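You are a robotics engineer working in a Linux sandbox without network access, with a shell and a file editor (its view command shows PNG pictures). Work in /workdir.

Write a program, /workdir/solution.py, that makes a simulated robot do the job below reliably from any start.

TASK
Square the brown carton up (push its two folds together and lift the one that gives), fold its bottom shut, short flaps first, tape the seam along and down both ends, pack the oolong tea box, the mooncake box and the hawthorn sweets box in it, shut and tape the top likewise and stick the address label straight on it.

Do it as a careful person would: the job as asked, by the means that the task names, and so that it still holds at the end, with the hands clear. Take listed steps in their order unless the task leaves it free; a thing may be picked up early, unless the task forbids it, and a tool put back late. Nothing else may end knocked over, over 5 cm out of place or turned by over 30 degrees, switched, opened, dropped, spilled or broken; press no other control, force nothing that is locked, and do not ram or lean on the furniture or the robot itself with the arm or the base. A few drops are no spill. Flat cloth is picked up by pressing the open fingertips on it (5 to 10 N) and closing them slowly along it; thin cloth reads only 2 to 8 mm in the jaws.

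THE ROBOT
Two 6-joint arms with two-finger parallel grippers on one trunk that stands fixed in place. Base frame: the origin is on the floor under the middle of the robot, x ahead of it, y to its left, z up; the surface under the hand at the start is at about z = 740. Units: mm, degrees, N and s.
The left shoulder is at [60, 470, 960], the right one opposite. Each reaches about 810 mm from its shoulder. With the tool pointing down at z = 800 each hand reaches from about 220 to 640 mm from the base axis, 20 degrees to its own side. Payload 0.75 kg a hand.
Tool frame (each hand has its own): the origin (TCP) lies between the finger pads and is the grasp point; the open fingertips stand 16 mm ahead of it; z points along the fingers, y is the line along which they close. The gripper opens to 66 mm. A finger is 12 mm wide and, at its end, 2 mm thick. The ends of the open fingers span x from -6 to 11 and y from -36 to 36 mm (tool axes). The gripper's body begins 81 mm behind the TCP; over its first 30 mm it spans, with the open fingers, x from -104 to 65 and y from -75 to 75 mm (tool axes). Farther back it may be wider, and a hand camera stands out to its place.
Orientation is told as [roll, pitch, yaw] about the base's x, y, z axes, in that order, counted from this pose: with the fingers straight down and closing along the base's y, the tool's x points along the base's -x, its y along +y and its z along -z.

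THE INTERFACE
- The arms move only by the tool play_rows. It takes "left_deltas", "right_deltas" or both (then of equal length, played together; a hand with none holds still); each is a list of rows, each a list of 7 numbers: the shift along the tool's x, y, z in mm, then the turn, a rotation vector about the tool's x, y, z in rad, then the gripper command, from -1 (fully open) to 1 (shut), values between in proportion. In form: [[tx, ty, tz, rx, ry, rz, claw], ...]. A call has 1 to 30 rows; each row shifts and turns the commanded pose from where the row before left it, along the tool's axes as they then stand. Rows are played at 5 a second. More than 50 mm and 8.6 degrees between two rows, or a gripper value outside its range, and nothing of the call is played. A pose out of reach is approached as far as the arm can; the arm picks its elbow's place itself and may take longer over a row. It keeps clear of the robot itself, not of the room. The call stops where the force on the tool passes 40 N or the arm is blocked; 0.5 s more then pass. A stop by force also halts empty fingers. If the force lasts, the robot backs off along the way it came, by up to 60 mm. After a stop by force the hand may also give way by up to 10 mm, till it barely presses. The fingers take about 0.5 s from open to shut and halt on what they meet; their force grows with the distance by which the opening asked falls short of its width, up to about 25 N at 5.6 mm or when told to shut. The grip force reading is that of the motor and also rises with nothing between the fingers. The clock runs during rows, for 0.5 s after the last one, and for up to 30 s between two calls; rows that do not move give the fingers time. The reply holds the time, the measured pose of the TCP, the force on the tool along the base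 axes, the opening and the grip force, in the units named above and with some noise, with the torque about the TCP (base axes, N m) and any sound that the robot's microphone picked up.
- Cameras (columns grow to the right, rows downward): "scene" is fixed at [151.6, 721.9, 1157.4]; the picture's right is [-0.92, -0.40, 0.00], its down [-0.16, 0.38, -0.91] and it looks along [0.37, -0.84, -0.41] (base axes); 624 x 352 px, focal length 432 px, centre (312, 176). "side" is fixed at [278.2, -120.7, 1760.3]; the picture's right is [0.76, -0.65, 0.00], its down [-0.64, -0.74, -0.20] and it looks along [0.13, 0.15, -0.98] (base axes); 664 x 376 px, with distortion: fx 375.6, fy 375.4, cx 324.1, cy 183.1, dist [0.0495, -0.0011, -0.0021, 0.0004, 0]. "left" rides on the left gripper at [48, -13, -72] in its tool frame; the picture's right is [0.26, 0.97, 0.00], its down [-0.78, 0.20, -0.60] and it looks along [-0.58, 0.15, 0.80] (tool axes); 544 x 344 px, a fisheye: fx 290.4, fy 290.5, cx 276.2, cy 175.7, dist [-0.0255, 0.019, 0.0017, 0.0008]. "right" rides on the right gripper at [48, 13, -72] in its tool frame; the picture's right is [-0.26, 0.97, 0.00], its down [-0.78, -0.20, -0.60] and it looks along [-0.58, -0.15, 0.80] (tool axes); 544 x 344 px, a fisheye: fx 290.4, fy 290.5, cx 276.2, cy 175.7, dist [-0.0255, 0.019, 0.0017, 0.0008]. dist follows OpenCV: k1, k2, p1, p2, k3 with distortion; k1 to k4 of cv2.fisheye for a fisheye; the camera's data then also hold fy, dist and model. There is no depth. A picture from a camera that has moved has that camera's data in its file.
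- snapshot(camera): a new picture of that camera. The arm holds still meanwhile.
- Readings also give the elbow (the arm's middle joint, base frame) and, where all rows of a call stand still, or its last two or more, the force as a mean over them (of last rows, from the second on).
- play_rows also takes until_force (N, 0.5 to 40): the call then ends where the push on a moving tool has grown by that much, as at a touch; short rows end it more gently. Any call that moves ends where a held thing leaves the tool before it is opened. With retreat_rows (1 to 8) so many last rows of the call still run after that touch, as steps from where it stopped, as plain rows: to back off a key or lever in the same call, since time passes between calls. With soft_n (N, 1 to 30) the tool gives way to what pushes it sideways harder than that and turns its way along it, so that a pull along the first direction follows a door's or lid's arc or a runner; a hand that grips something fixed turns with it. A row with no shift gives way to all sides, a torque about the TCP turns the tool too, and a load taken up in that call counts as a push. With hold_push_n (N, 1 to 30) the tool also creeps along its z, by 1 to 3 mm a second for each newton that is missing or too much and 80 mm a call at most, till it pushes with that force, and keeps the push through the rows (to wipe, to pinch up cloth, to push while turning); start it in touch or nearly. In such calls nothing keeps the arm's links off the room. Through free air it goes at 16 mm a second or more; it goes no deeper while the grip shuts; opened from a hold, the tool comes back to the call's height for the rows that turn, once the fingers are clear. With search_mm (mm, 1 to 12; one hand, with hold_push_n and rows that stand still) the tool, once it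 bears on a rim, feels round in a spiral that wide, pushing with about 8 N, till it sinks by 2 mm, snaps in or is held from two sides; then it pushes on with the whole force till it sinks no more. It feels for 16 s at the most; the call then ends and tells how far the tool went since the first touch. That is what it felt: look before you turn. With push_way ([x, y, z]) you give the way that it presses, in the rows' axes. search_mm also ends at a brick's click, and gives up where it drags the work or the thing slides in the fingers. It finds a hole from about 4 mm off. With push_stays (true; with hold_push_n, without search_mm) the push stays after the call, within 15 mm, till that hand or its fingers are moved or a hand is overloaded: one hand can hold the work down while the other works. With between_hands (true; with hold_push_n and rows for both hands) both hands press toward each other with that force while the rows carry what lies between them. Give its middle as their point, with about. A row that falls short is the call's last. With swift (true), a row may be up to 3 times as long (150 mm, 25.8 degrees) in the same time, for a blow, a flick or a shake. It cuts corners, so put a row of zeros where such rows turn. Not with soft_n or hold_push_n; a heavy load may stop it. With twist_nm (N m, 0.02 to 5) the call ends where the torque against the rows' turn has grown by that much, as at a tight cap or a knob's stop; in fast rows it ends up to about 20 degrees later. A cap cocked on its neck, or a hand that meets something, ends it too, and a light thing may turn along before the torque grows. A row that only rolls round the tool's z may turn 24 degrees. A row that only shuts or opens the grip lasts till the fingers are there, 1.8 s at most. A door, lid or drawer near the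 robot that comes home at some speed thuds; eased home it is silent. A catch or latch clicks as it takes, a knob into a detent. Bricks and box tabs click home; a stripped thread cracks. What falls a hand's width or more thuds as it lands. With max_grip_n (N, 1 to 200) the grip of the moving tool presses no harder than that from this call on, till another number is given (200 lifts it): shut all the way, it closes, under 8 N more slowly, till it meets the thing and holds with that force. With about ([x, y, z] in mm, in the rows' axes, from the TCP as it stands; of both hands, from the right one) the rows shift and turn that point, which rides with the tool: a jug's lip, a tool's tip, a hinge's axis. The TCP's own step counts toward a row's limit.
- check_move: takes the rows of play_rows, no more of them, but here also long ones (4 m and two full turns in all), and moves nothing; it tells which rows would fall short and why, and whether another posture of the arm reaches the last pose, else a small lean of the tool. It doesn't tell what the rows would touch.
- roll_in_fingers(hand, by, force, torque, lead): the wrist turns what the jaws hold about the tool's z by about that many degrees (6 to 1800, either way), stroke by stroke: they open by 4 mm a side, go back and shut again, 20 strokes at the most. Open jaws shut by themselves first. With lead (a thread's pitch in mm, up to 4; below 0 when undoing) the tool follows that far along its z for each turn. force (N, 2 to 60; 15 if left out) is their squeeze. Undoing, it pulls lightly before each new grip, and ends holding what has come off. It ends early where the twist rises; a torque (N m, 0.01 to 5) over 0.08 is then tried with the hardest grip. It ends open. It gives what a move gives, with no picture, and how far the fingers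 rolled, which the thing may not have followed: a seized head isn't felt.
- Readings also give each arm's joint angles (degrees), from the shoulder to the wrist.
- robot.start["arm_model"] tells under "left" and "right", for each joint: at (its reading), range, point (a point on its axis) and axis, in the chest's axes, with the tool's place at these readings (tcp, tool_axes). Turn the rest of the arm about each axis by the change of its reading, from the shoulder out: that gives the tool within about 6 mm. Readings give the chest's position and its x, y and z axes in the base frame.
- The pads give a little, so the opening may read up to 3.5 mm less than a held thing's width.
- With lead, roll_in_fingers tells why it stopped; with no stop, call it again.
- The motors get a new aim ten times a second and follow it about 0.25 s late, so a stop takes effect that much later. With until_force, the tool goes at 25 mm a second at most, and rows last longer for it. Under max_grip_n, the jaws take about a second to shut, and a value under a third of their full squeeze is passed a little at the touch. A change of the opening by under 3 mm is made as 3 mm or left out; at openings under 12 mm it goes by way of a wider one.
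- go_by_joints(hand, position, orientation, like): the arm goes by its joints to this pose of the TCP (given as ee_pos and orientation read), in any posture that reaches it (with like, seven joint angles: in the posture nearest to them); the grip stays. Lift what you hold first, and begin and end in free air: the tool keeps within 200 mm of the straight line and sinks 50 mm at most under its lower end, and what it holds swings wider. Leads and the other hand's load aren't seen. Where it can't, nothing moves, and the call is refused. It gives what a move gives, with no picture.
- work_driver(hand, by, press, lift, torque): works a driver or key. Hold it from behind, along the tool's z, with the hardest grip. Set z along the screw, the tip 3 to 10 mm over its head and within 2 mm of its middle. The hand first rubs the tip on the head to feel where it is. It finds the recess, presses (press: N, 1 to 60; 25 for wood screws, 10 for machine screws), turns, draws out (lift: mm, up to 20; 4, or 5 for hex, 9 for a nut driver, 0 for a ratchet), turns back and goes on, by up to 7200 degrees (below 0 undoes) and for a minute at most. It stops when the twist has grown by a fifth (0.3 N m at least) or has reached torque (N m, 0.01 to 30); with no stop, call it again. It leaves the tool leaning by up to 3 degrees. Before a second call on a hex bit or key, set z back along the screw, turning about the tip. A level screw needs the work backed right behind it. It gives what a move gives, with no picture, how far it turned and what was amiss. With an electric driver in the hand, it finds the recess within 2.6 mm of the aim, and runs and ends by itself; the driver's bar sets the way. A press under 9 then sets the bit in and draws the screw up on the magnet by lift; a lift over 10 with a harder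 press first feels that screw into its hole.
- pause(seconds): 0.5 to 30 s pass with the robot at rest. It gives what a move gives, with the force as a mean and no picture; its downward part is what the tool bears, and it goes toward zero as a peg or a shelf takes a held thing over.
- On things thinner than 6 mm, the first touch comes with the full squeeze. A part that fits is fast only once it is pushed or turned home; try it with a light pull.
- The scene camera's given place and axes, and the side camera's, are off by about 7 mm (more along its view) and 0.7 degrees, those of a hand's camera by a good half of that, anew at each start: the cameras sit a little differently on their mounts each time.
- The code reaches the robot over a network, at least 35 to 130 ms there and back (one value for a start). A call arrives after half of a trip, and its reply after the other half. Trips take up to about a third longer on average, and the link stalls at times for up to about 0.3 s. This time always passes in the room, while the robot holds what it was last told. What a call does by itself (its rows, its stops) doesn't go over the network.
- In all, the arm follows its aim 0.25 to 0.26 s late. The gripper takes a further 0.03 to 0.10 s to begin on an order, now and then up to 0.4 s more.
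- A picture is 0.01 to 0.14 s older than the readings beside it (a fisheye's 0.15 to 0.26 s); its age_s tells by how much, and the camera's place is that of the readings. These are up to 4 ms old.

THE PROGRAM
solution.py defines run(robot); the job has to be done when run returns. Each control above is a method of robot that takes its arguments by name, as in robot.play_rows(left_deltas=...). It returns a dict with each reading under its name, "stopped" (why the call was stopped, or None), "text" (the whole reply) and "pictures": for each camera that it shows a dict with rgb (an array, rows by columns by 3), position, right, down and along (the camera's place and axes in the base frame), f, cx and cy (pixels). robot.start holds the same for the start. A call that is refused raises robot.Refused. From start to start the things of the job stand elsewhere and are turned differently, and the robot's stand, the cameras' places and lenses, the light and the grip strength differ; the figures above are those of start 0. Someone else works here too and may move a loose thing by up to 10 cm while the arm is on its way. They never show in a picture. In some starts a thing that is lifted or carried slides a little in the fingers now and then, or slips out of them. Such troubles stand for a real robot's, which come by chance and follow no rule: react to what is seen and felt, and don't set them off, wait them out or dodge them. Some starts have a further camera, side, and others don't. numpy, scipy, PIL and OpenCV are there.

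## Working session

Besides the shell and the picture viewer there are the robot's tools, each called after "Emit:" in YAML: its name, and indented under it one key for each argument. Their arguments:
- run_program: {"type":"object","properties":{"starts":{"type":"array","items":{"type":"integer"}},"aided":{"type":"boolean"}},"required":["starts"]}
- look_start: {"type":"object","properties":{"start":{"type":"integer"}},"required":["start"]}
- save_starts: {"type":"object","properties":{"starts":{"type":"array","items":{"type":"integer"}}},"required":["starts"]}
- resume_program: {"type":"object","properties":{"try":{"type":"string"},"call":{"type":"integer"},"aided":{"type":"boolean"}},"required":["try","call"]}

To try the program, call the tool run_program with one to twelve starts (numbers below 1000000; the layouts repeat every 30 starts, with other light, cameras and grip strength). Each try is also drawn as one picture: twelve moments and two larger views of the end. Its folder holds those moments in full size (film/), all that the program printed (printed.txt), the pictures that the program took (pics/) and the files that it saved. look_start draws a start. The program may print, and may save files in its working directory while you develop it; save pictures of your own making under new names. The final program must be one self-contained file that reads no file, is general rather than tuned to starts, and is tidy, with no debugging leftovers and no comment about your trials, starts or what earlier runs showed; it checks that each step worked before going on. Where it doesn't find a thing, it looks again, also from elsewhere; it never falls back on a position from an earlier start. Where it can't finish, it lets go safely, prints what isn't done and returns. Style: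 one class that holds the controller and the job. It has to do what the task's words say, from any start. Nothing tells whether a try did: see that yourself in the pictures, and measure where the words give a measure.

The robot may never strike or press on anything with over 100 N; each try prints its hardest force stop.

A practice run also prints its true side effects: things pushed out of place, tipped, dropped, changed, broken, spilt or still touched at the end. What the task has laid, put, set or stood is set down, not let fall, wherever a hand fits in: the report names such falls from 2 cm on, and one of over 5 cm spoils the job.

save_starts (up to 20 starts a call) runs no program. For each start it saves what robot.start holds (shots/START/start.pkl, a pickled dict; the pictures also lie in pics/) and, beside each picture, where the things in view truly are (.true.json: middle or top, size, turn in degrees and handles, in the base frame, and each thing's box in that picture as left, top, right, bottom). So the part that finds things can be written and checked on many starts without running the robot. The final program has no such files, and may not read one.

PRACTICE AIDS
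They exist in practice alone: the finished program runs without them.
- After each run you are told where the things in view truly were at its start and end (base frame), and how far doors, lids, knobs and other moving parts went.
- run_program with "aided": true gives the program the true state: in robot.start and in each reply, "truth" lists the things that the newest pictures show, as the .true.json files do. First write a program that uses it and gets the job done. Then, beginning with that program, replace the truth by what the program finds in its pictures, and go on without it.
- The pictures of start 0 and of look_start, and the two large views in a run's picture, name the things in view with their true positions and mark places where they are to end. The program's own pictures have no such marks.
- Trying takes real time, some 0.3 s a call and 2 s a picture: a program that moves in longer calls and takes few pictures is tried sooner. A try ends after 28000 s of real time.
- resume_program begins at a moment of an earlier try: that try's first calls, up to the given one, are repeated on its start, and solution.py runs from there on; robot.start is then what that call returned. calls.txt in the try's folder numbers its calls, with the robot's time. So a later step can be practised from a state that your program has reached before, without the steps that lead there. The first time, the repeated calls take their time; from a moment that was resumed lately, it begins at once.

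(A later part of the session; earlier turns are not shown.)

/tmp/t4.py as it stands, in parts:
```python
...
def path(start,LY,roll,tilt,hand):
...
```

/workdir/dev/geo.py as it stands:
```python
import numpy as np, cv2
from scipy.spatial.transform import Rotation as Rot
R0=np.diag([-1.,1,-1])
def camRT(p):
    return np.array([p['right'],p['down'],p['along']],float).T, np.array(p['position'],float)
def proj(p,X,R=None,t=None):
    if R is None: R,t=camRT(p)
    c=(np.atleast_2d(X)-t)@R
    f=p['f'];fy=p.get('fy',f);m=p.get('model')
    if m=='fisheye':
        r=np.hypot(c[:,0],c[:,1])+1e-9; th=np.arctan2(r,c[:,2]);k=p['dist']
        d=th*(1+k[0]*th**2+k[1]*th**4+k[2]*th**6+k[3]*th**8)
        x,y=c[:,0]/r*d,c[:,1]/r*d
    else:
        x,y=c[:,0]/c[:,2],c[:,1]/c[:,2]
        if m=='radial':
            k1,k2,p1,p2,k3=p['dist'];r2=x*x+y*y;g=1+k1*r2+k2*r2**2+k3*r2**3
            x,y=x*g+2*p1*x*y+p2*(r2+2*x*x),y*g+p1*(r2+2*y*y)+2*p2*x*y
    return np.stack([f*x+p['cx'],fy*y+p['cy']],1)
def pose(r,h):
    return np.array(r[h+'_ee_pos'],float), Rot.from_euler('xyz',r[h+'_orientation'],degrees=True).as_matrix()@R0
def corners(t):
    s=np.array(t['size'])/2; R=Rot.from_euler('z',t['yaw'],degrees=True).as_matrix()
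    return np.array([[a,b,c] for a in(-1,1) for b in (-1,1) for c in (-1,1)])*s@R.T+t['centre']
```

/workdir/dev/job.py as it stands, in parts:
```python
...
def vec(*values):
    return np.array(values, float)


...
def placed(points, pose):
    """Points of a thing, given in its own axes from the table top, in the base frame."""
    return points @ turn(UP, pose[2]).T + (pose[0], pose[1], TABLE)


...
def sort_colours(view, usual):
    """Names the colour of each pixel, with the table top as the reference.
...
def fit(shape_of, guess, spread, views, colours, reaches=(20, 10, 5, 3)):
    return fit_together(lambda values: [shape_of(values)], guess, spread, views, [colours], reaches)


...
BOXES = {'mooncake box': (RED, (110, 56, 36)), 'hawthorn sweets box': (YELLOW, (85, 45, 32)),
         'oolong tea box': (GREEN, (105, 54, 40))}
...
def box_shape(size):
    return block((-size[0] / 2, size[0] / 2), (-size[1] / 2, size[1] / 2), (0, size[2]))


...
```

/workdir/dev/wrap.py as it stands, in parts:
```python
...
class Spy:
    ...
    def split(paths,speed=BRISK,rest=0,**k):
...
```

View /workdir/runs/124_start71/film.png

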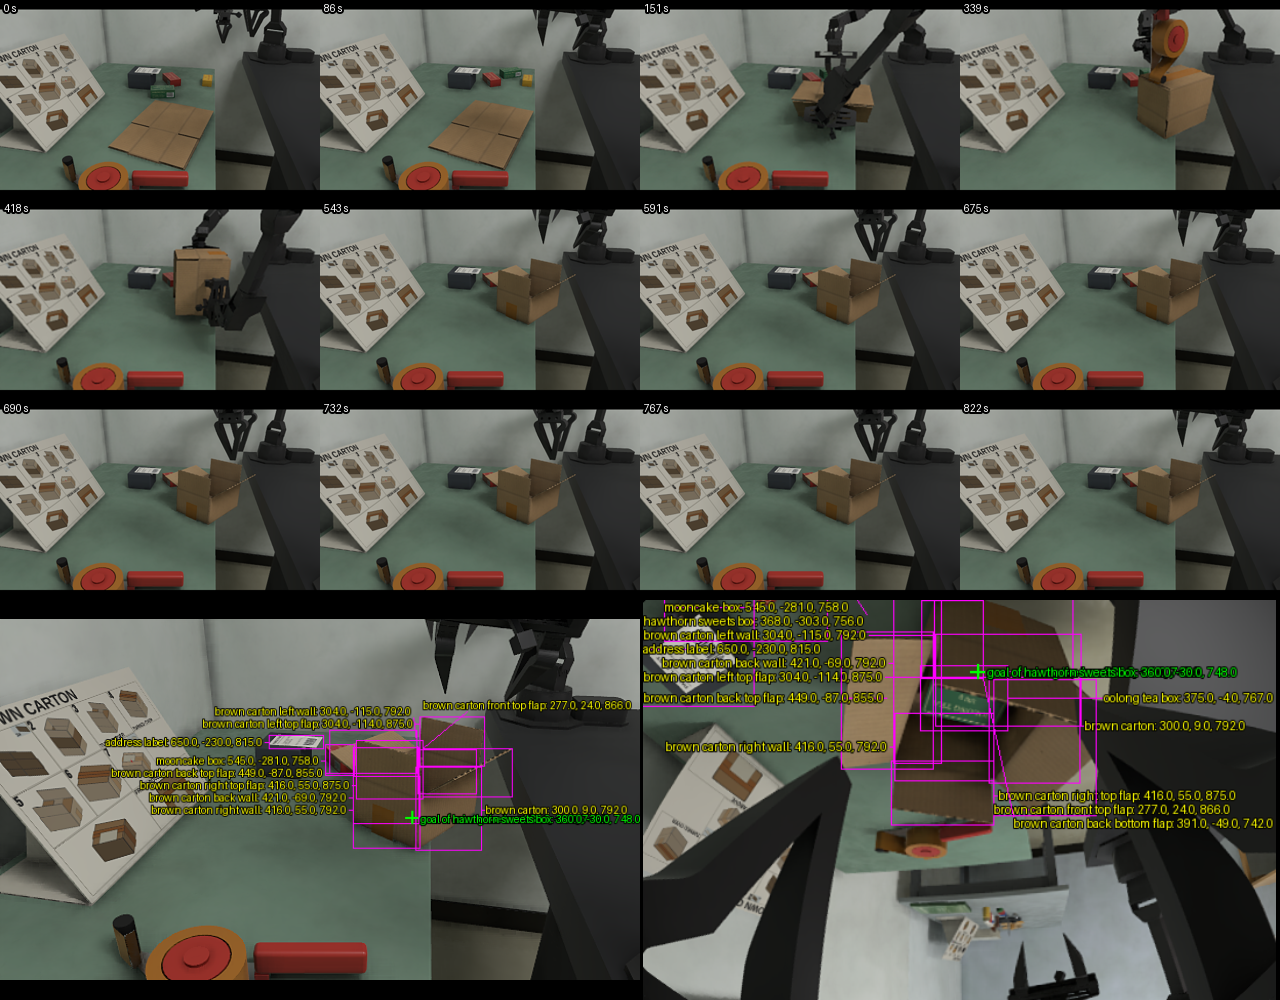

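```bash
cd /workdir; cat /tmp/m.py; ls runs/124_start71/pics | grep png | tail -42 | tr '\n' ' '; echo; sed -n '/def find_box/,/def locate_gun/p' dev/job.py; sed -n '/def insist/,/^$/p' dev/job.py;  sed -n '/^def fit/,/^def /p' dev/job.py; sed -n '/^def search/,/^def /p' dev/job.py
```

```text
import sys,cv2,glob,numpy as np
out=sys.argv[1]; ims=[]
for a in sys.argv[2:]:
    s,n=a.split(':'); r=s if '_' in s else '123_start'+s
    f=glob.glob('/workdir/runs/%s/pics/%s_*.png'%(r,n))[0]; im=cv2.resize(cv2.imread(f),(440,264),interpolation=cv2.INTER_AREA); im=cv2.convertScaleAbs(im,alpha=1.3); cv2.putText(im,a,(4,14),0,.5,(255,255,255)); ims.append(im)
ims+=[ims[0]*0]*(-len(ims)%3); cv2.imwrite(out,np.vstack([np.hstack(ims[i:i+3]) for i in range(0,len(ims),3)]))
514_left.png 515_right.png 516_scene.png 517_side.png 519_left.png 520_right.png 521_scene.png 522_side.png 524_left.png 525_right.png 526_scene.png 527_side.png 529_right.png 531_left.png 532_right.png 533_scene.png 534_side.png 554_left.png 555_right.png 556_scene.png 557_side.png 559_left.png 560_right.png 561_scene.png 562_side.png 564_left.png 565_right.png 566_scene.png 567_side.png 569_right.png 571_left.png 572_right.png 573_scene.png 574_side.png 592_left.png 593_right.png 594_scene.png 595_side.png 597_left.png 598_right.png 599_scene.png 600_side.png 
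    def find_box(self, name, views):
        """A box on the table, lying flat or, after a fall, on another face."""
        colour, (length, width, height) = BOXES[name]
        allowed = ~footprint(placed(*self.things['gun']), 10)
        found = []
        for size in (length, width, height), (length, height, width), (width, height, length):
            shape = box_shape(size)
            pose, score = search([(shape, share(views, .8 * size[2], (colour,)))], range(0, 180, 6), allowed)
            clear = showing(views, placed(shape, pose), (colour,))
            pose, support = fit(lambda v: placed(shape, v), pose, (15, 15, 15), clear, (colour,), NEARBY)
            found.append((support - .15 * (size[2] != height), shape, pose) if score > .18 else (0,))
            if found[-1][0] > .75:
                break
        support, *box = max(found, key=lambda entry: entry[0])
        return tuple(box) if support > .5 else None

    def relief(self, *without):
        """The height of what stands on each cell of the plan, with a margin round it."""
        heights = self.furniture
        for name, (shape, pose) in self.things.items():
            if name not in without:
                heights = np.maximum(heights, footprint(placed(shape, pose), 4) * shape[..., 2].max())
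        return heights

    def is_clear(self, hand, waypoint, width, relief):
        """Whether a hand reaches a waypoint without meeting anything in a relief."""
        points = waypoint['place'] + hand_points(width) @ waypoint['axes'].T
        return reaches(hand, waypoint) and (points[:, 2] - TABLE - lookup(relief, cells(points), 0)).min() > 3

    # -------------------------------------------------------------------------------- boxes

    def box_grips(self, name, tilts, sideways=(0,)):
        """The ways to take a box across its width, best first: (hand, point, axes) in its own frame."""
        shape, pose = self.things[name]
        length, width, height = np.ptp(shape, axis=(0, 1))
        relief = self.relief(name)
        grips = []
        for hand, tilt, side, shift, flip in itertools.product(HANDS, tilts, sideways, (0, .25, -.25), (0, 180)):
            axes = facing(flip, tilt, side)
            grip = hand, turn(UP, flip) @ vec(shift * length, 0, height - 2 - abs(tilt) / 5), axes
            if self.can_hold(grip, pose, width, relief):
                roll = inverse(hand, *self.gripping(grip, pose).values())[5]
                cost = abs(tilt) + 2 * abs(side) + 60 * abs(shift) + 60 * (hand == LEFT) + abs(roll) / 50
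                grips.append((cost, grip))
        return [grip for _, grip in sorted(grips, key=lambda entry: entry[0])]

    def gripping(self, grip, pose, lift=0):
        _, point, axes = grip
        return aim(placed(point, pose) + UP * lift, turn(UP, pose[2]) @ axes)

    def can_hold(self, grip, pose, width, relief):
        return all(self.is_clear(grip[0], self.gripping(grip, pose, lift), min(66, width + 14), relief)
                   for lift in (0, HOVER))

    def take_box(self, name, grip):
        """Takes a box and lifts it. False, with the hand open above it, if it moved or slipped."""
        hand, (shape, pose) = grip[0], self.things[name]
        width = np.ptp(shape[..., 1])
        above = self.gripping(grip, pose, HOVER)
        behind = aim(above['place'] + 35 * above['axes'][:, 0], above['axes'])
        self.travel({hand: {**(behind if reaches(hand, behind) else above), 'claw': OPEN}}, rest=2)
        seen, support = fit(lambda v: placed(shape, v), pose, (6, 6, 6), self.look(hand), BOXES[name][:1], NEARBY)
        if support > .65:
            pose = seen
        else:
            self.find_again(name)
            change = self.things[name][1] - pose
            if norm(change[:2]) + abs(wrap(change[2], 180)) > 10:
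                return False
            self.travel({hand: above})
        self.things[name] = shape, pose
        self.go({hand: [self.gripping(grip, pose, 30)]}, rest=1)
        self.settle(hand)
        held = self.move({hand: [self.gripping(grip, pose)]}, CREEP, until_force=22) and self.lag(hand)[2] < 6
        if held:
            self.move({hand: [aim(claw=SHUT)]}, rest=5, max_grip_n=BOX_GRIP)
            held = self.holds(hand, width) and self.move({hand: [self.gripping(grip, pose, HOVER)]})
        if not (held and self.holds(hand, width)):
            self.move({hand: [aim(claw=OPEN), aim(), self.gripping(grip, pose, HOVER)]}, SLOW)
            return False
        self.held_box = name, grip
        return True

    def set_box_down(self, pose):
        """Carries the held box to a pose on the table."""
        name, grip = self.held_box
        hand, shape = grip[0], self.things[name][0]
        self.travel({hand: self.gripping(grip, pose, HOVER)})
        self.go({hand: [self.gripping(grip, pose, 30)]})
        self.go({hand: [self.gripping(grip, pose, 2)]}, CREEP)
        self.things[name] = shape, pose
        self.release(hand, np.ptp(shape[..., 1]), HOVER)

    def holds(self, hand, width, within=5):
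        return abs(self.width(hand) - width + 1.3) < within

    def release(self, hand, width, lift):
        """Rests what the hand holds on what is under it, opens a little and rises."""
        self.bear({hand: -3 * UP})
        self.held_box = None
        self.go({hand: [aim(claw=max(OPEN, opening(width + 10)))]}, rest=2)
        self.go({hand: [self.shifted(hand, 35 * UP, push=NO_PUSH)]}, SLOW)
        self.go({hand: [self.shifted(hand, (lift - 35) * UP)]})

    def find_again(self, name, hands=HANDS):
        self.things[name] = self.insist(self.finders()[name], name, hands)

    def parking(self, name, grip, zone):
        """The best pose outside a zone at which a grip can set a box down and an upright one take it."""
        hand, shape = grip[0], self.things[name][0]
        relief = self.relief(name)
        space = room((relief > 0) | ~self.table_top | zone)
        rim = corners(np.linspace(-1, 1, 5), (-1, 0, 1), (0,)) * np.ptp(shape, axis=(0, 1)) / 2
        poses = corners(np.arange(280, 560, 20), np.arange(100, 580, 20) * SIDE[hand], np.arange(-180, 180, 30))
        free = np.array([lookup(space, cells(placed(rim, pose)), 0).min() for pose in poses])
        cost = norm(poses[:, :2] - PARKING[hand]) - 8 * np.minimum(free, 45)
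        cost += np.abs(wrap(poses[:, 2] - self.things[name][1][2])) / 4
        upright = [(hand, UP * (shape[..., 2].max() - 2), facing(flip, PACKING_TILT)) for flip in (0, 180)]
        for pose in poses[free > 12][np.argsort(cost[free > 12])]:
            if self.can_hold(grip, pose, 60, relief) and any(self.can_hold(way, pose, 60, relief) for way in upright):
                return pose
        return None

    def shift_box(self, name, zone):
        """One try at moving a box out of a zone, to where a hand takes it from straight above."""
        grips = self.box_grips(name, (0, 15, -15, 30, -30, 45, -45), (0, 10, -10))
        if not grips:
            shape, pose = self.things[name]
            hand = LEFT if pose[1] > 0 else RIGHT
            self.draw(name, UP * shape[..., 2].max(), hand, SHOULDER[hand], 60, 4)
            return self.find_again(name)
        for keep_out, grip in itertools.product((zone, False), grips[:4]):
            pose = self.parking(name, grip, keep_out)
            if pose is not None:
                break
        else:
            raise RuntimeError(f'there is no room to set the {name} down')
        if not self.take_box(name, grip):
            return self.find_again(name)
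        self.set_box_down(pose)
        if grip[0] == LEFT:
            self.retire(LEFT)

    def draw(self, name, spot, hand, toward, distance, force):
        """Draws a thing that no grip reaches by the freest way toward a place, under a fingertip on a spot of its top."""
        shape, pose = self.things[name]
        top = placed(spot, pose)
        space = room(self.relief(name) > 12)
        rim = placed(shape, pose).reshape(-1, 3)
        shifts = {veer: distance * heading(bearing(toward[:2] - top[:2]) + veer) for veer in range(-75, 76, 15)}
        veer = max(shifts, key=lambda veer: min(15, lookup(space, cells(rim + shifts[veer]), 0).min()) - abs(veer) / 10)
        self.drag({hand: [top, top + shifts[veer]]}, force)

    def drag(self, tracks, force):
        """Presses shut fingertips on the first points of {hand: points}, if with a force, and draws them along the rest."""
        def touching(hand, point):
            hinge = unit(np.cross(UP, SHOULDER[hand] - point))
            for tilt in range(0, 46, 3):
                waypoint = tip_aim(point + UP * 6 * sin(tilt), turn(hinge, tilt) @ TOOL_DOWN, SHUT)
                if all(reaches(hand, aim(waypoint['place'] + UP * lift, waypoint['axes']), 6) for lift in (0, 80)):
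                    break
            return waypoint

        paths = {hand: [touching(hand, point) for point in points] for hand, points in tracks.items()}
        self.travel({hand: {**path[0], 'place': path[0]['place'] + 80 * UP} for hand, path in paths.items()})
        self.go({hand: [self.shifted(hand, -60 * UP)] for hand in paths})
        self.go({hand: [self.shifted(hand, -17 * UP)] for hand in paths}, CREEP)
        if force:
            self.bear({hand: -force * UP for hand in paths})
        self.go({hand: [self.shifted(hand, point['place'] - path[0]['place'], axes=point['axes']) for point in path[1:]]
                 for hand, path in paths.items()}, SLOW)
        self.go({hand: [aim(push=NO_PUSH), self.shifted(hand, 80 * UP)] for hand in paths})

    def clear_zone(self, zone):
        """Moves the boxes out of a zone."""
        for attempt in range(12):
            inside = [name for name in BOXES if (footprint(placed(*self.things[name])) & zone).any()]
            if not inside:
                return
            inside.sort(key=lambda name: norm(self.things[name][1][:2] - PARKING[RIGHT]))
            self.shift_box(inside[attempt // 4 % len(inside)], zone)
        raise RuntimeError('a box is in the way')

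    # ---------------------------------------------------------------------- the flat carton

    def plan_slide(self, last):
        """Poses along which the flat carton slides, clear of what must stay, till it can be squared at a heading.

        Returns their cost and the poses.
        """
        start = self.things['carton'][1]
        space = room(self.relief('carton', *BOXES) > 0)
        places = corners(np.arange(320, 520, 10), np.arange(-40, 260, 10))
        angles = np.linspace(start[2], last, 5 + int(abs(start[2] - last) / 7))[1:]

        def crowding(points, angle):
            spots = places[:, None] + (points @ turn(UP, angle).T)[:, :2]
            return 30 * np.maximum(0, 22 - lookup(space, cells(spots), 0).min(1)) ** 2

        steps = norm(places[:, None] - places) ** 2
        cost, parents = norm(places - start[:2]) ** 2, []
        for angle in angles[:-1]:
            total = (cost + crowding(FLAT_RIM, angle))[:, None] + steps
            parents.append(total.argmin(0))
            cost = total.min(0)
        cost += 4 * crowding(SQUARING_ROOM, last) + norm(places - SQUARING_POSE[:2]) ** 2
        path = [cost.argmin()]
        for parent in parents[::-1]:
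            path.insert(0, parent[path[0]])
        cost = cost.min() + 6 * (last - SQUARING_POSE[2]) ** 2 + 30 * abs(last - start[2])
        return cost, np.vstack([start, np.column_stack([places[path], angles])])

    def slide(self, path):
        """Slides the flat carton along a path of poses under two fingertips."""
        spots = corners(np.arange(-150, 151, 10), np.arange(-100, 101, 10), (10,))
        tracks = np.stack([placed(spots, pose) for pose in path], 1)
        costs = {hand: norm(tracks[..., :2] - (380, 100 * SIDE[hand])).max(1) for hand in HANDS}
        apart = (tracks[:, None, :, 1] - tracks[None, :, :, 1]).min(2)
        cost = costs[LEFT][:, None] + 2 * costs[RIGHT] + 20 * np.maximum(0, 175 - apart)
        self.drag(dict(zip(HANDS, tracks[list(np.unravel_index(cost.argmin(), cost.shape))])), 6)

    def lay_out(self):
        """Brings the flat carton to where it can be squared, with the boxes out of the way."""
        for _ in range(8):
            _, path = min(map(self.plan_slide, SQUARING_POSE[2] + np.arange(-14, 8, 7)), key=lambda plan: plan[0])
            zone = np.any([footprint(placed(FLAT, pose), 12) for pose in path[1:]], 0)
            zone |= footprint(placed(FINGER_LANE, path[-1]), 12) | (norm(PLAN - WORK_POSE[:2]) < 200)
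            self.clear_zone(zone)
            views = self.look_from(REST)
            moved = False
            for name, finder in self.finders().items():
                before = self.things[name][1]
                self.things[name] = finder(views) or self.things[name]
                moved |= norm(self.things[name][1][:2] - before[:2]) > 15
            if moved:
                continue
            if norm(path[-1, :2] - path[0, :2]) < 18 and abs(path[-1, 2] - path[0, 2]) < 6:
                return
            self.slide(path[np.abs(path[:, 2] - path[0, 2]) < 56])
            self.find_again('carton')
        raise RuntimeError('the flat carton does not come into place')

    # -------------------------------------------------------------------- the opened carton

    def find_carton(self, form, guesses, hands=HANDS):
        """Finds the opened carton, whose shape is form(*angles), from guesses (x, y, heading, *angles).

        An angle that is guessed as 90 or 180 is held there.
        """
        def finder(views):
            found = []
            for moved, guess in itertools.product((False, True), guesses):
                if moved:
                    guess = search_near(views, form(*guess[3:]), guess, CARTON_COLOURS)
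                spread = (15, 15, 8, *np.where(np.isin(guess[3:].round(1), (90, 180)), .001, 10))
                found.append(fit(lambda v: placed(form(*v[3:]), v), guess, spread, views, CARTON_COLOURS))
< truncated lines 264-865 >
..., 90), (90, 90, pose[5], 90), hands=(LEFT,))
        if min(pose[3:]) < 80:
            raise RuntimeError('a long flap has stayed open')

    def seal(self):
        """Folds the open end of the standing carton shut and tapes it."""
        if self.attempt:
            self.tidy_gun()
            self.find_standing()
        self.shut_flaps()
        self.take_gun()
        self.lay_tape()
        self.return_gun()

    def is_sealed(self):
        before = self.things['carton'][1][3:]
        pose = self.find_standing(FOLDED, before, *((angle, 86, angle, 86) for angle in (70, 45, 20, -10, -40)))
        sealed = min(pose[3:]) > 80 and self.is_taped()
        self.bad_strips *= not sealed
        return sealed
    # ------------------------------------------------------------------------------ packing

    def packing_grip(self, name):
        """An upright grip on the middle of a box that lies flat, with the box moved first if it has none."""
        for _ in range(6):
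            self.find_again(name)
            for grip in self.box_grips(name, (PACKING_TILT,)):
                if abs(grip[1][0]) < 1:
                    return grip
            self.shift_box(name, norm(PLAN - PACKING_POSE[RIGHT][:2]) < 250)
        raise RuntimeError(f'there is no way to take the {name}')

    def find_packed(self, name, views):
        """Where views show a box inside the carton, in the carton's frame, or None."""
        colour, size = BOXES[name]
        floor = FLOOR + PACKED_AT[name][1]
        spots = corners(np.arange(-95, 96, 5), np.arange(-65, 66, 5), (floor + size[2],))
        points = placed(spots, self.things['carton'][1])
        seen = max((lookup(view['colour'], project(view, points), UNSEEN) == colour for view in views), key=np.sum)
        return spots[seen].mean(0) if 25 * seen.sum() > size[0] * size[1] / 4 else None

    def pack_box(self, name):
        """Sets a box down across the carton.

        The hand only just fits between the short flaps, so for a place off the middle it leans toward the middle.
        """
        grip = self.packing_grip(name)
        hand = grip[0]
        self.place_carton(PACKING_POSE[hand])
        pose = self.things['carton'][1]
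        along, rest = PACKED_AT[name]
        _, width, height = np.ptp(self.things[name][0], axis=(0, 1))

        def inside(side, lift):
            axes = turn(UP, pose[2]) @ turn(LEFTWARD, 0 if rest else -PACKING_ROLL * np.sign(along))
            return aim(placed(vec(along, 3 * side, FLOOR + rest + height + lift), pose),
                       axes @ facing(90 * side, PACKING_TILT))

        def roll(waypoint):
            return inverse(hand, waypoint['place'], waypoint['axes'])[5]

        taking = roll(self.gripping(grip, self.things[name][1]))
        side = min((1, -1), key=lambda side: abs(roll(inside(side, 0)) - taking) + 9 * max(0, abs(roll(inside(side, 0))) - 160))
        above = 190 - FLOOR - rest
        raised = self.gripping(grip, (*PARKING[hand], self.things[name][1][2]), 195)
        if not self.take_box(name, grip):
            raise RuntimeError(f'the {name} is not in the hand')
        self.travel({hand: raised})
        self.travel({hand: inside(side, above)})
        self.go({hand: [inside(side, 95)]}, SLOW, rest=1)
        self.settle(hand)
        self.go({hand: [inside(side, 2)]}, CREEP, rest=1)
        self.release(hand, width - 2, above)

    def is_packed(self, name):
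        """Whether a box is in the carton, or else on the table."""
        self.find_standing()

        def finder(views):
            spot = self.find_packed(name, views)
            return self.find_box(name, views) if spot is None else (None, spot)

        shape, place = self.insist(finder, name)
        if shape is None:
            del self.things[name]
        return shape is None
    # -------------------------------------------------------------------------------- label

    def pinching(self, pose, point, tilt):
        """The waypoint of the right hand with its fingertips at a point of a thing, one over the other.

        They are tilted down along the thing, and skewed so that the hand keeps off the carton at the feeder.
        """
        skew = np.clip(10 - self.things['feeder'][1][2], 0, 40)
        return tip_aim(placed(point, pose), turn(UP, pose[2]) @ turn(LEFTWARD, tilt) @ turn(UP, skew) @ frame(AHEAD, UP))

    def take_label(self):
        """Pinches the label's free end and lifts the label off its feeder."""
        self.find_again('feeder')
        pose = self.things['feeder'][1]

        def at(along, lift):
            return self.pinching(pose, vec(along - 43, 0, 76 + lift), tilt)

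        for tilt in (32, 27, 22, 17):
            postures = [inverse(RIGHT, *at(-28, lift).values(), LABEL_POSTURE) for lift in (0, 100)]
            if max(q[4] for q in postures) < -17:
                break
        self.go({RIGHT: [aim(claw=opening(30))]})
        self.by_joints(RIGHT, postures[1])
        self.go({RIGHT: [at(-40, 55)]}, SLOW, rest=2)
        seen, support = fit(lambda v: placed(LABEL, v), pose, (5, 5, 3), self.look(RIGHT), (WHITE,), NEARBY)
        if support > .5 and norm(seen - pose) < 20:
            pose[:] = seen
        self.go({RIGHT: [at(-28, 4)]}, SLOW, rest=1)
        self.settle(RIGHT)
        self.go({RIGHT: [at(0, 0)]}, CREEP, rest=1)
        self.settle(RIGHT)
        self.go({RIGHT: [aim(claw=SHUT)]}, rest=5, max_grip_n=200)
        self.go({RIGHT: [at(-8, 12), at(-10, 80)]}, CREEP)
        self.go({RIGHT: [at(-10, 125)]}, SLOW)

    def laying(self, angle, lift=0):
        """The waypoint that has the label's far end in its place on the carton, and the rest raised by an angle."""
        point = vec(57 - 100 * cos(angle), LABEL_ASIDE, 2 * ON_BOTTOM + 100 * sin(angle) + lift)
        return self.pinching(self.things['carton'][1], point, 24)

    def stick_label(self):
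        """Lays the label on the carton, far end first. The left hand holds it while the right one lets go."""
        pose = self.things['carton'][1]

        def pressing(along, lift, force=0):
            place = placed(vec(along, LABEL_ASIDE, 2 * ON_BOTTOM + lift), pose)
            return tip_aim(place, facing(pose[2] - 90, 25), opening(0), -force * UP, 1)

        self.go({RIGHT: [self.laying(44, 25)]}, rest=2)
        left_behind = self.find_feeder(self.look(LEFT, *self.fixed_cameras))
        if left_behind and norm(left_behind[1] - self.things['feeder'][1]) < 25:
            raise RuntimeError('the label has stayed on its feeder')
        self.settle(RIGHT, within=2)
        self.travel({LEFT: pressing(25, 130)})
        self.go({RIGHT: [self.laying(angle) for angle in (44, 33, 22, 12, 4)]}, CREEP, rest=1)
        self.go({LEFT: [pressing(25, 15)]})
        self.go({LEFT: [pressing(25, 0), pressing(25, 0, 12)]}, CREEP, rest=1)
        self.go({RIGHT: [aim(claw=opening(12))]}, rest=2)
        self.go({RIGHT: [self.shifted(RIGHT, 5 * UP - 45 * heading(pose[2]))]}, CREEP)
        self.go({RIGHT: [self.shifted(RIGHT, 110 * UP - 20 * heading(pose[2]))]})
        self.retire(RIGHT)
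        for along in (-10, -45, 45):
            self.go({LEFT: [self.shifted(LEFT, 25 * UP, push=NO_PUSH), pressing(along, 20)]}, SLOW)
            self.go({LEFT: [pressing(along, 0), pressing(along, 0, 10)]}, CREEP, rest=2)
        self.go({LEFT: [pressing(45, 100)]})

    def label(self):
        self.take_label()
        self.stick_label()

    def is_labelled(self):
        """Whether the label lies on the carton, parallel to the seam."""
        pose = self.find_standing(FOLDED)
        shape = LABEL + UP * (2 * ON_BOTTOM - 76)
        for post in [REST, *ELSEWHERE]:
            guess = vec(*placed(LABEL_ASIDE * LEFTWARD, pose)[:2], pose[2])
            seen, support = fit(lambda v: placed(shape, v), guess, (15, 15, 10), self.look_from(post), (WHITE,))
            if support > .5 and norm(seen[:2] - guess[:2]) < 45:
                return abs(seen[2] - pose[2]) < 10
        return False
    # -------------------------------------------------------------------------- the whole job

    def back_off(self, hand, loaded):
        """Draws a hand back along its fingers and up, as far as its joints allow."""
        claw = self.goal[hand]['claw']
        self.move({hand: [aim(claw=claw if loaded else min(claw, opening(20)), push=NO_PUSH)]}, rest=2)
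        for way, distance in (-self.goal[hand]['axes'][:, 2], 0 if loaded else 50), (UP, 150):
            goal, free = self.goal[hand], 0
            while free < distance and (goal['place'] + free * way)[2] < TABLE + 400 and joint_margin(
                    inverse(hand, goal['place'] + (free + 10) * way, goal['axes'], goal['q'])) > 1:
                free += 10
            self.move({hand: [self.shifted(hand, free * way)]}, SLOW)

    def withdraw(self):
        """Brings both hands to rest from wherever a step has failed, and sets down what they still hold."""
        for again in range(3):
            try:
                self.wait(1)
                if self.gun_grip is not None and self.width(LEFT) < 10:
                    self.contact[LEFT], self.gun_grip = FINGERTIPS, None
                if self.held_box and self.width(self.held_box[1][0]) < 10:
                    self.held_box = None
                loaded = LEFT if self.gun_grip is not None else self.held_box and self.held_box[1][0]
                for hand in sorted(HANDS, key=lambda hand: -self.pose(hand)[0][2]):
                    if hand == LEFT and self.gun_grip is not None and not again:
                        self.lift_gun_off()
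                    else:
                        self.back_off(hand, hand == loaded)
                self.retire(*(hand for hand in HANDS if hand != loaded))
                if self.gun_grip is not None:
                    self.return_gun()
                elif self.held_box:
                    self.set_box_down(self.things[self.held_box[0]][1])
                return self.retire(*HANDS)
            except (RuntimeError, self.robot.Refused) as trouble:
                print(f'While withdrawing: {trouble}')

    def steps(self):
        """The job in order: what is to be done, the action, and the check that it has worked."""
        return [('find the things', self.survey, lambda: self.furniture is not None),
                ('square the carton', self.square, self.is_square),
                ('stand it on end', self.stand_up, self.is_standing),
                ('shut and tape the bottom', self.seal, self.is_sealed),
                ('put the tape gun back', self.tidy_gun, self.is_gun_home),
                ('turn the carton over', self.turn_over, self.is_upright),
                ('spread the top flaps', self.spread_flaps, self.is_spread),
                *((f'pack the {name}', partial(self.pack_box, name), partial(self.is_packed, name)) for name in PACKED_AT),
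                ('shut and tape the top', self.seal, self.is_sealed),
                ('stick the label on', self.label, self.is_labelled),
                ('put the tape gun back', self.tidy_gun, self.is_gun_home)]

    def achieve(self, task, action, check):
        """Acts till the check finds the task done. False if it never does."""
        for self.attempt in range(6):
            try:
                action()
            except (RuntimeError, self.robot.Refused) as trouble:
                print(f'Trying to {task}: {trouble}')
                self.withdraw()
            try:
                if check():
                    return True
            except (RuntimeError, self.robot.Refused) as trouble:
                print(f'Checking on the attempt to {task}: {trouble}')
                self.withdraw()
        return False

    def work(self):
        steps = self.steps()
        while steps and self.achieve(*steps[0]):
            steps.pop(0)
        self.withdraw() if steps else self.retire(*HANDS)
        print('Not done: ' + ', '.join(step[0] for step in steps) if steps else 'The job is done.')


def run(robot):
    Packer(robot).work()
    def insist(self, finder, name, hands=HANDS):
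        """What a finder makes of new views. If it finds nothing, the hands look from elsewhere."""
        for post in [REST, OVERVIEW][::1 if name == 'carton' else -1] + ELSEWHERE:
            found = finder(self.look_from(post, hands))
            if found is not None:
                return found
        raise RuntimeError(f'the {name} is not to be seen')

def fit_together(shapes_of, guess, spread, views, palette, reaches):
    """Fits the values of some shapes so that the outline of each follows the edges of its colours.

    Returns the values and the share of the visible outlines that agrees with them.
    """
    guess = np.asarray(guess, float)

    def match(view, shapes, reach):
        found, shown, before = [], 0, 0
        for shape, colours in zip(shapes, palette):
            (first, second, part), pixels, normals, count = match_outline(view, shape, colours, reach)
            found.append((first + before, second + before, part, pixels, normals))
            shown, before = shown + count, before + 4 * len(shape)
        return [np.concatenate(column) for column in zip(*found)], shown

    def misses(values):
        points = np.concatenate(shapes_of(values)).reshape(-1, 3)
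        return np.concatenate([
            ((project(view, points[first] * (1 - part) + points[second] * part) - pixels) * normals).sum(1)
            for view, ((first, second, part, pixels, normals), _) in zip(views, matches)])

    scaled = np.zeros(len(guess))
    for reach in reaches:
        shapes = shapes_of(guess + scaled * spread)
        matches = [match(view, shapes, reach) for view in views]
        scaled = least_squares(lambda s: np.r_[damped(misses(guess + s * spread), max(1, reach / 4)), s], scaled,
                               max_nfev=8, xtol=1e-4, ftol=1e-4).x
    values = guess + scaled * spread
    return values, (np.abs(misses(values)) < 1.5).sum() / (sum(shown for _, shown in matches) + 5)


def fit(shape_of, guess, spread, views, colours, reaches=(20, 10, 5, 3)):
def search(parts, angles, allowed=True):
    """The pose at which (shape, plan of shares) parts match best, and its score up to 1."""
    radius = int(max(norm(shape[..., :2]).max() for shape, _ in parts) / CELL) + 6
    best = None, -np.inf
    for angle in angles:
        score = 0
        for shape, shares in parts:
            inside = stencil(shape, angle, radius)
            around = cv2.dilate(inside, np.ones((9, 9), np.uint8)) - inside
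            kernel = inside / inside.sum() - .5 * around / around.sum()
            score = score + cv2.filter2D(shares, -1, kernel, borderType=cv2.BORDER_CONSTANT) / len(parts)
        score = np.where(allowed, score, -1)
        cell = np.unravel_index(score.argmax(), score.shape)
        if score[cell] > best[1]:
            best = vec(*PLAN[cell], angle), score[cell]
    return best


def search_near(views, shape, pose, colours):
```

View /workdir/runs/124_start80/film.png

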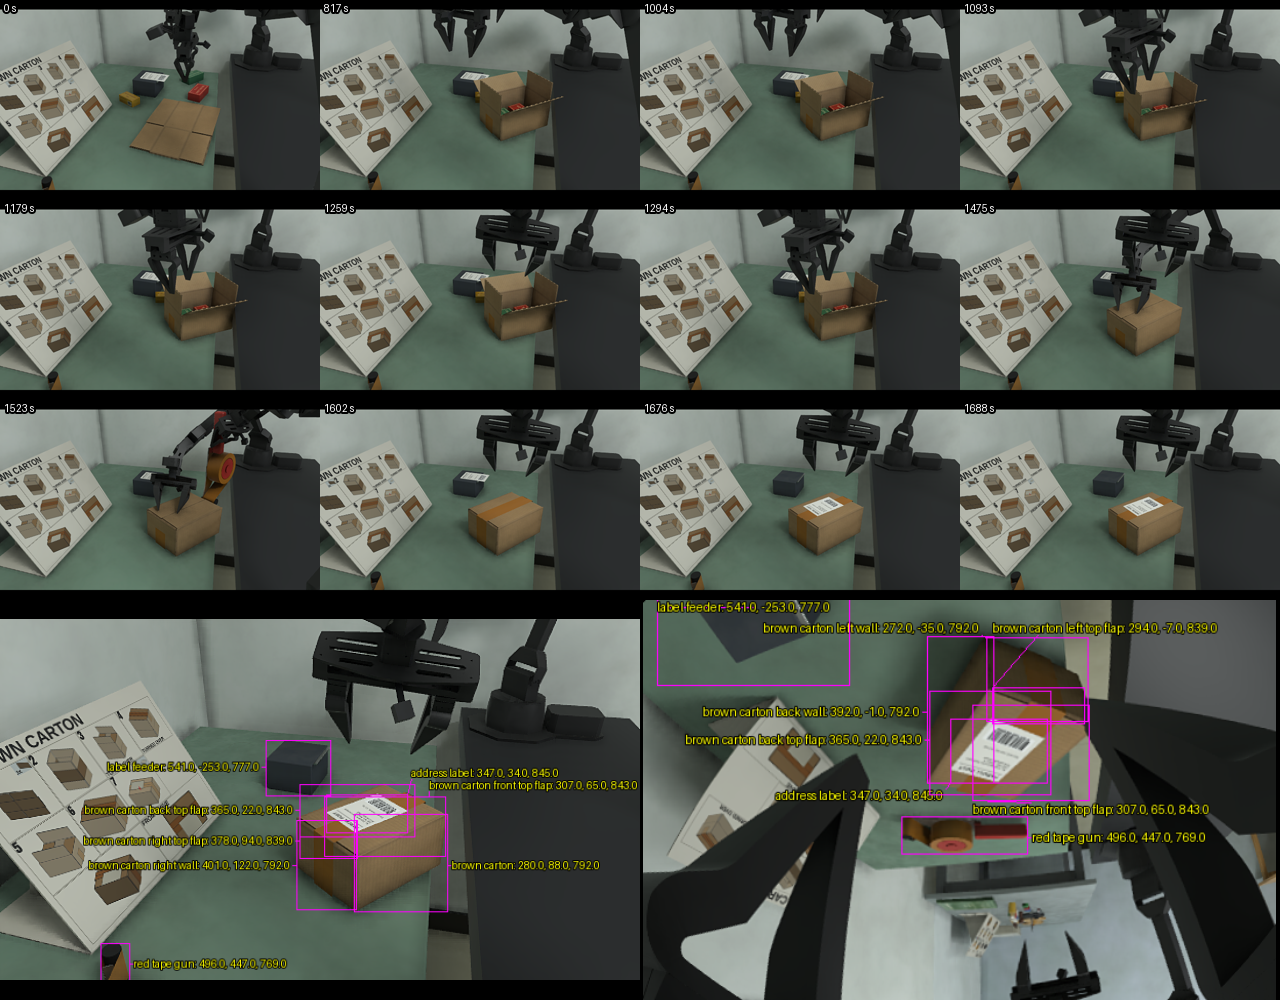

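```bash
cd /workdir; python3 /tmp/m.py v/a.png 124_start71:524 124_start71:525 124_start71:526 124_start71:527 124_start71:529 124_start71:532; grep -n "def make_view\|def view_of\|^def [a-z_]*view\|def look" dev/job.py; grep -n "^def " dev/lib.py dev/viz.py | head -40; grep -n "^NEARBY" dev/job.py; sed -n '/^def showing/,/^$/p;/    def look(/,/^$/p;/    def look_from(/,/^$/p' dev/job.py; cat runs/124_start71/pics/529_right.json | head -c 600
```

```text
184:def viewing(hand, eye, target, downward):
238:def lookup(image, pixels, outside, order=0):
762:    def look(self, *cameras):
807:    def look_from(self, post, hands=HANDS):
dev/lib.py:6:def rot(ax,deg):
dev/lib.py:9:def rpy(r,p,y): return Rot.from_euler('xyz',[r,p,y],degrees=True).as_matrix()@R0
dev/lib.py:10:def torpy(R): return Rot.from_matrix(R@R0).as_euler('xyz',degrees=True)
dev/lib.py:11:def unit(v): v=np.array(v,float); return v/np.linalg.norm(v)
dev/lib.py:12:def frame(z,y):
dev/lib.py:14:def hd(a): return A(np.cos(np.radians(a)),np.sin(np.radians(a)),0)
dev/lib.py:17:def ik(h,p,R,flip=False):
dev/lib.py:33:def rows_between(p0,Q0,p1,Q1,n):
dev/lib.py:125:def camtool(h):
dev/lib.py:128:def aim(h,cam,target,down,off=12):
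dev/lib.py:134:def ortho(p,z,x0,x1,y0,y1,k=2):
dev/lib.py:138:def loadpic(f):
dev/lib.py:141:def gunR(d,beta):
dev/lib.py:146:def truegun(b,G0):
dev/lib.py:155:def gunrep(b,d=A(0,1,0)):
dev/lib.py:160:def readq(r,h):
dev/lib.py:163:def tolike(q,h): return [float(v) for v in np.insert(q if h=='left' else q*A(-1,1,1,-1,1,-1),2,0)]
dev/lib.py:164:def iknear(h,p,R,q0):
dev/lib.py:172:def trace(h,poses,q):
dev/lib.py:178:def span(h,P,tag=''):
dev/lib.py:194:def fk(h,q):
dev/lib.py:199:def normal(h,p,Q):
dev/lib.py:203:def swing(b,**kw):
dev/lib.py:210:def axes(h,q):
dev/lib.py:215:def jac(h,q,p):
dev/viz.py:3:def plane(p,o,ex,ey,x0,x1,y0,y1,k,step=20,gain=1):
200:NEARBY = (10, 5, 3)  # pixels by which an edge is looked for, round by round
def showing(views, shape, colours):
    """The views in which these colours fill a good part of the place of a shape."""
    mix = np.random.default_rng(0).dirichlet(np.ones(4), 30)
    points = (mix @ shape).reshape(-1, 3)
    filled = vec(*(np.isin(lookup(view['colour'], project(view, points), UNSEEN), colours).mean() for view in views))
    return [view for view, part in zip(views, filled) if part >= .6 * filled.max()]

    def look(self, *cameras):
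        """New views from these cameras."""
        views = []
        for name in cameras:
            view = dict(self.robot.snapshot(camera=name)['pictures'][name], camera=name)
            view['told'] = vec(*view['position']), np.column_stack([view['right'], view['down'], view['along']])
            if name in HANDS:
                view['q'] = self.read_joints(name)
                place, axes = forward(name, view['q'])
                view['told'] = (view['told'][0] - place) @ axes, axes.T @ view['told'][1]
            self.place_camera(view)
            self.table_tone[name] = sort_colours(view, self.table_tone.get(name))
            views.append(view)
        return views

    def look_from(self, post, hands=HANDS):
        """Takes hands from free air to a post, open, and returns views from them and the fixed cameras."""
        self.travel({hand: {**post[hand], 'claw': OPEN, 'push': NO_PUSH} for hand in hands}, rest=2)
        return self.look(*hands, *self.fixed_cameras)

{"position": [579.7, -363.3, 949.5], "right": [-0.9689, -0.2474, 0.0046], "down": [-0.1847, 0.7358, 0.6515], "along": [-0.1645, 0.6304, -0.7586], "f": 290.4, "cx": 276.2, "cy": 175.7, "fy": 290.5, "dist": [-0.0255, 0.019, 0.0017, 0.0008], "model": "fisheye", "age_s": 0.224}
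```

View /workdir/v/a.png

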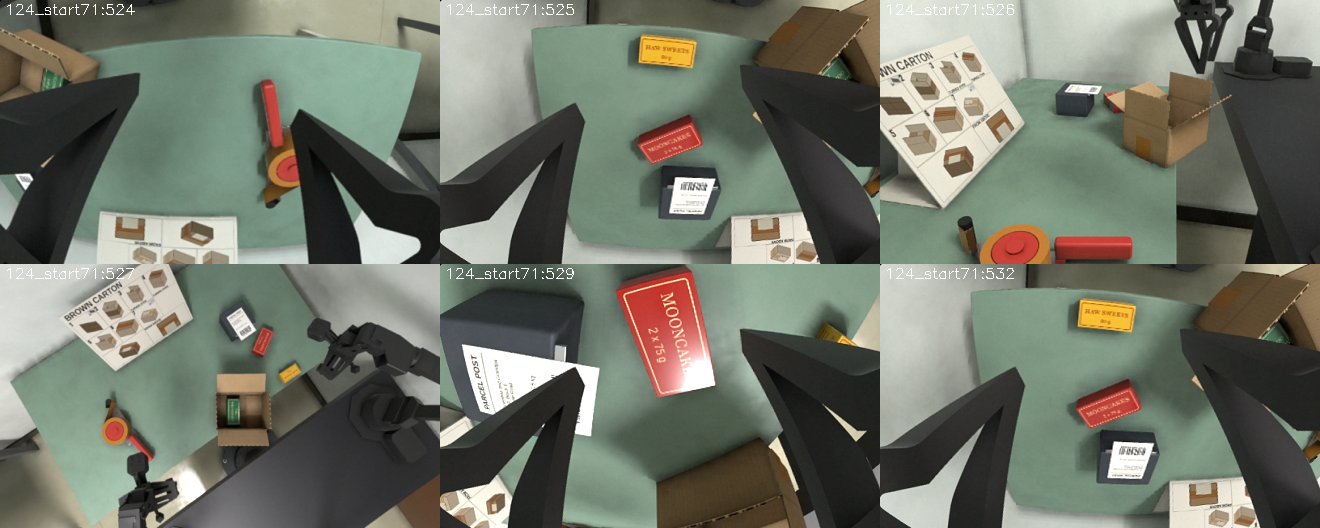

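```bash
cd /workdir; cat > /tmp/o1.py <<'EOF'
import sys,json,glob,cv2,numpy as np
sys.path.insert(0,'/workdir/dev')
import job as J
def load(run,n):
    f=glob.glob(f'/workdir/runs/{run}/pics/{n}_*.png')[0]; d=json.load(open(f[:-3]+'json')); d['rgb']=cv2.imread(f)[...,::-1].copy(); d['camera']=f.split('_')[-1][:-4]
    d['eye']=J.vec(*d['position']); d['axes']=np.column_stack([d['right'],d['down'],d['along']])
    J.sort_colours(d,None); return d
if __name__=='__main__':
    v=load('124_start71',529); shape=J.box_shape(J.BOXES['mooncake box'][1])
    print(np.unique(v['colour'][120:160,290:330],return_counts=True), J.RED,J.WHITE,J.CARD,J.TAPE)
    for cols in (J.RED,),(J.RED,J.WHITE),(J.RED,J.WHITE,J.CARD):
      for reaches in J.NEARBY,(20,10,5,3):
        for g in (545,-281,122),(540,-285,122),(551,-277,124):
            print(cols,reaches,g,*[np.round(x,2) for x in J.fit(lambda p:J.placed(shape,p),J.vec(*g),(6,6,6),[v],cols,reaches)])
EOF
sed -n '/    def place_camera(/,/^$/p' dev/job.py; python3 /tmp/o1.py; awk '$2>760 && $2<900' runs/124_start80/calls.txt | awk '{printf "%s:%s:%s ", $1,$2,substr($4,1,4)}'; echo; ls runs/124_start80/pics | grep png | awk -F_ '$1>430 && $1<620' | tr '\n' ' '
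```

```text
    def place_camera(self, view):
        """Puts a view's camera where the calibration says that it truly is."""
        name = view['camera']
        error = self.mount_error[name]
        view['eye'], view['axes'] = view['told'][0] + error[3:], turn(error[:3]) @ view['told'][1]
        if name in HANDS:
            place, axes = forward(name, view['q'] + self.joint_error[name])
            view['eye'], view['axes'] = place + axes @ view['eye'], axes @ view['axes']

(array([1, 4, 8], dtype=uint8), array([ 225,   16, 1359])) 4 8 1 2
(4,) (10, 5, 3) (545, -281, 122) [ 549.96 -280.23  118.49] 0.65
(4,) (10, 5, 3) (540, -285, 122) [ 544.48 -282.94  119.62] 0.46
(4,) (10, 5, 3) (551, -277, 124) [ 550.   -280.05  118.49] 0.68
(4,) (20, 10, 5, 3) (545, -281, 122) [ 549.98 -280.24  118.46] 0.66
(4,) (20, 10, 5, 3) (540, -285, 122) [ 549.96 -280.23  118.45] 0.65
(4,) (20, 10, 5, 3) (551, -277, 124) [ 549.98 -280.17  118.51] 0.65
(4, 8) (10, 5, 3) (545, -281, 122) [ 550.95 -282.28  119.66] 0.49
(4, 8) (10, 5, 3) (540, -285, 122) [ 535.25 -291.41  120.43] 0.17
(4, 8) (10, 5, 3) (551, -277, 124) [ 551.09 -282.24  119.82] 0.48
(4, 8) (20, 10, 5, 3) (545, -281, 122) [ 550.96 -282.31  119.63] 0.48
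(4, 8) (20, 10, 5, 3) (540, -285, 122) [ 550.94 -282.31  119.65] 0.48
(4, 8) (20, 10, 5, 3) (551, -277, 124) [ 551.08 -282.25  119.9 ] 0.48
(4, 8, 1) (10, 5, 3) (545, -281, 122) [ 552.23 -284.51  119.71] 0.42
(4, 8, 1) (10, 5, 3) (540, -285, 122) [ 548.65 -286.63  119.91] 0.15
(4, 8, 1) (10, 5, 3) (551, -277, 124) [ 552.37 -284.57  119.82] 0.4
(4, 8, 1) (20, 10, 5, 3) (545, -281, 122) [ 552.33 -284.65  119.77] 0.41
(4, 8, 1) (20, 10, 5, 3) (540, -285, 122) [ 552.29 -284.68  119.68] 0.41
(4, 8, 1) (20, 10, 5, 3) (551, -277, 124) [ 552.27 -284.55  119.83] 0.41
508:760.1:snap 509:760.3:snap 510:760.4:snap 511:760.6:snap 512:762.5:paus 513:763.7:play 514:764.9:play 515:765.8:play 516:767.0:play 517:768.6:play 518:769.6:play 519:772.0:play 520:773.3:play 521:774.5:play 522:774.6:snap 523:774.9:snap 524:775.1:snap 525:775.3:snap 526:778.9:play 527:779.0:snap 528:779.2:snap 529:779.5:snap 530:779.7:snap 531:781.3:play 532:781.5:snap 533:781.7:snap 534:781.9:snap 535:782.1:snap 536:785.6:play 537:786.9:play 538:788.2:play 539:789.5:play 540:791.1:play 541:793.0:play 542:795.4:play 543:795.5:snap 544:795.7:snap 545:795.9:snap 546:796.1:snap 547:800.0:play 548:800.1:snap 549:800.3:snap 550:800.5:snap 551:800.6:snap 552:803.3:play 553:803.4:snap 554:803.6:snap 555:803.8:snap 556:804.0:snap 557:808.3:play 558:808.5:snap 559:808.7:snap 560:808.9:snap 561:809.0:snap 562:812.9:play 563:813.1:snap 564:813.2:snap 565:813.4:snap 566:813.6:snap 567:816.2:play 568:816.4:snap 569:816.6:snap 570:816.8:snap 571:817.0:snap 572:821.4:play 573:822.7:play 574:823.9:play 575:825.1:play 576:826.8:play 577:828.6:play 578:832.7:play 579:832.8:snap 580:833.0:snap 581:833.2:snap 582:833.4:snap 583:835.1:play 584:835.2:snap 585:835.4:snap 586:835.6:snap 587:835.8:snap 588:839.7:play 589:839.8:snap 590:840.0:snap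 591:840.1:snap 592:840.3:snap 593:843.0:play 594:843.1:snap 595:843.3:snap 596:843.5:snap 597:843.7:snap 598:848.1:play 599:849.3:play 600:850.8:play 601:852.0:play 602:853.6:play 603:855.4:play 604:859.5:play 605:859.6:snap 606:859.8:snap 607:860.0:snap 608:860.2:snap 609:864.1:play 610:864.2:snap 611:864.4:snap 612:864.6:snap 613:864.8:snap 614:867.5:play 615:867.6:snap 616:867.8:snap 617:868.0:snap 618:868.2:snap 619:872.5:play 620:872.6:snap 621:872.8:snap 622:873.0:snap 623:873.2:snap 624:877.1:play 625:877.2:snap 626:877.4:snap 627:877.5:snap 628:877.8:snap 629:880.4:play 630:880.5:snap 631:880.8:snap 632:880.9:snap 633:881.1:snap 634:885.5:play 635:886.7:play 636:888.0:play 637:889.2:play 638:890.8:play 639:892.7:play 640:896.7:play 641:896.9:snap 642:897.0:snap 643:897.2:snap 644:897.5:snap 645:899.1:play 646:899.3:snap 647:899.5:snap 648:899.7:snap 649:899.9:snap 
431_left.png 432_right.png 433_scene.png 434_side.png 436_left.png 437_right.png 438_scene.png 439_side.png 441_left.png 442_right.png 443_scene.png 444_side.png 446_left.png 447_right.png 448_scene.png 449_side.png 451_left.png 452_right.png 453_scene.png 454_side.png 465_left.png 466_right.png 467_scene.png 468_side.png 470_left.png 471_right.png 472_scene.png 473_side.png 475_left.png 476_right.png 477_scene.png 478_side.png 480_left.png 481_right.png 482_scene.png 483_side.png 485_left.png 486_right.png 487_scene.png 488_side.png 490_left.png 491_right.png 492_scene.png 493_side.png 502_left.png 503_right.png 504_scene.png 505_side.png 507_left.png 508_right.png 509_scene.png 510_side.png 512_left.png 513_right.png 514_scene.png 515_side.png 517_left.png 518_right.png 519_scene.png 520_side.png 531_left.png 532_right.png 533_scene.png 534_side.png 536_left.png 537_right.png 538_scene.png 539_side.png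 541_left.png 542_right.png 543_scene.png 544_side.png 555_left.png 556_right.png 557_scene.png 558_side.png 560_left.png 561_right.png 562_scene.png 563_side.png 565_left.png 566_right.png 567_scene.png 568_side.png 576_left.png 577_right.png 578_scene.png 579_side.png 581_left.png 582_right.png 583_scene.png 584_side.png 586_left.png 587_right.png 588_scene.png 589_side.png 591_left.png 592_right.png 593_scene.png 594_side.png 596_left.png 597_right.png 598_scene.png 599_side.png 601_left.png 602_right.png 603_scene.png 604_side.png 612_left.png 613_right.png 614_scene.png 615_side.png 617_left.png 618_right.png 619_scene.png 
```

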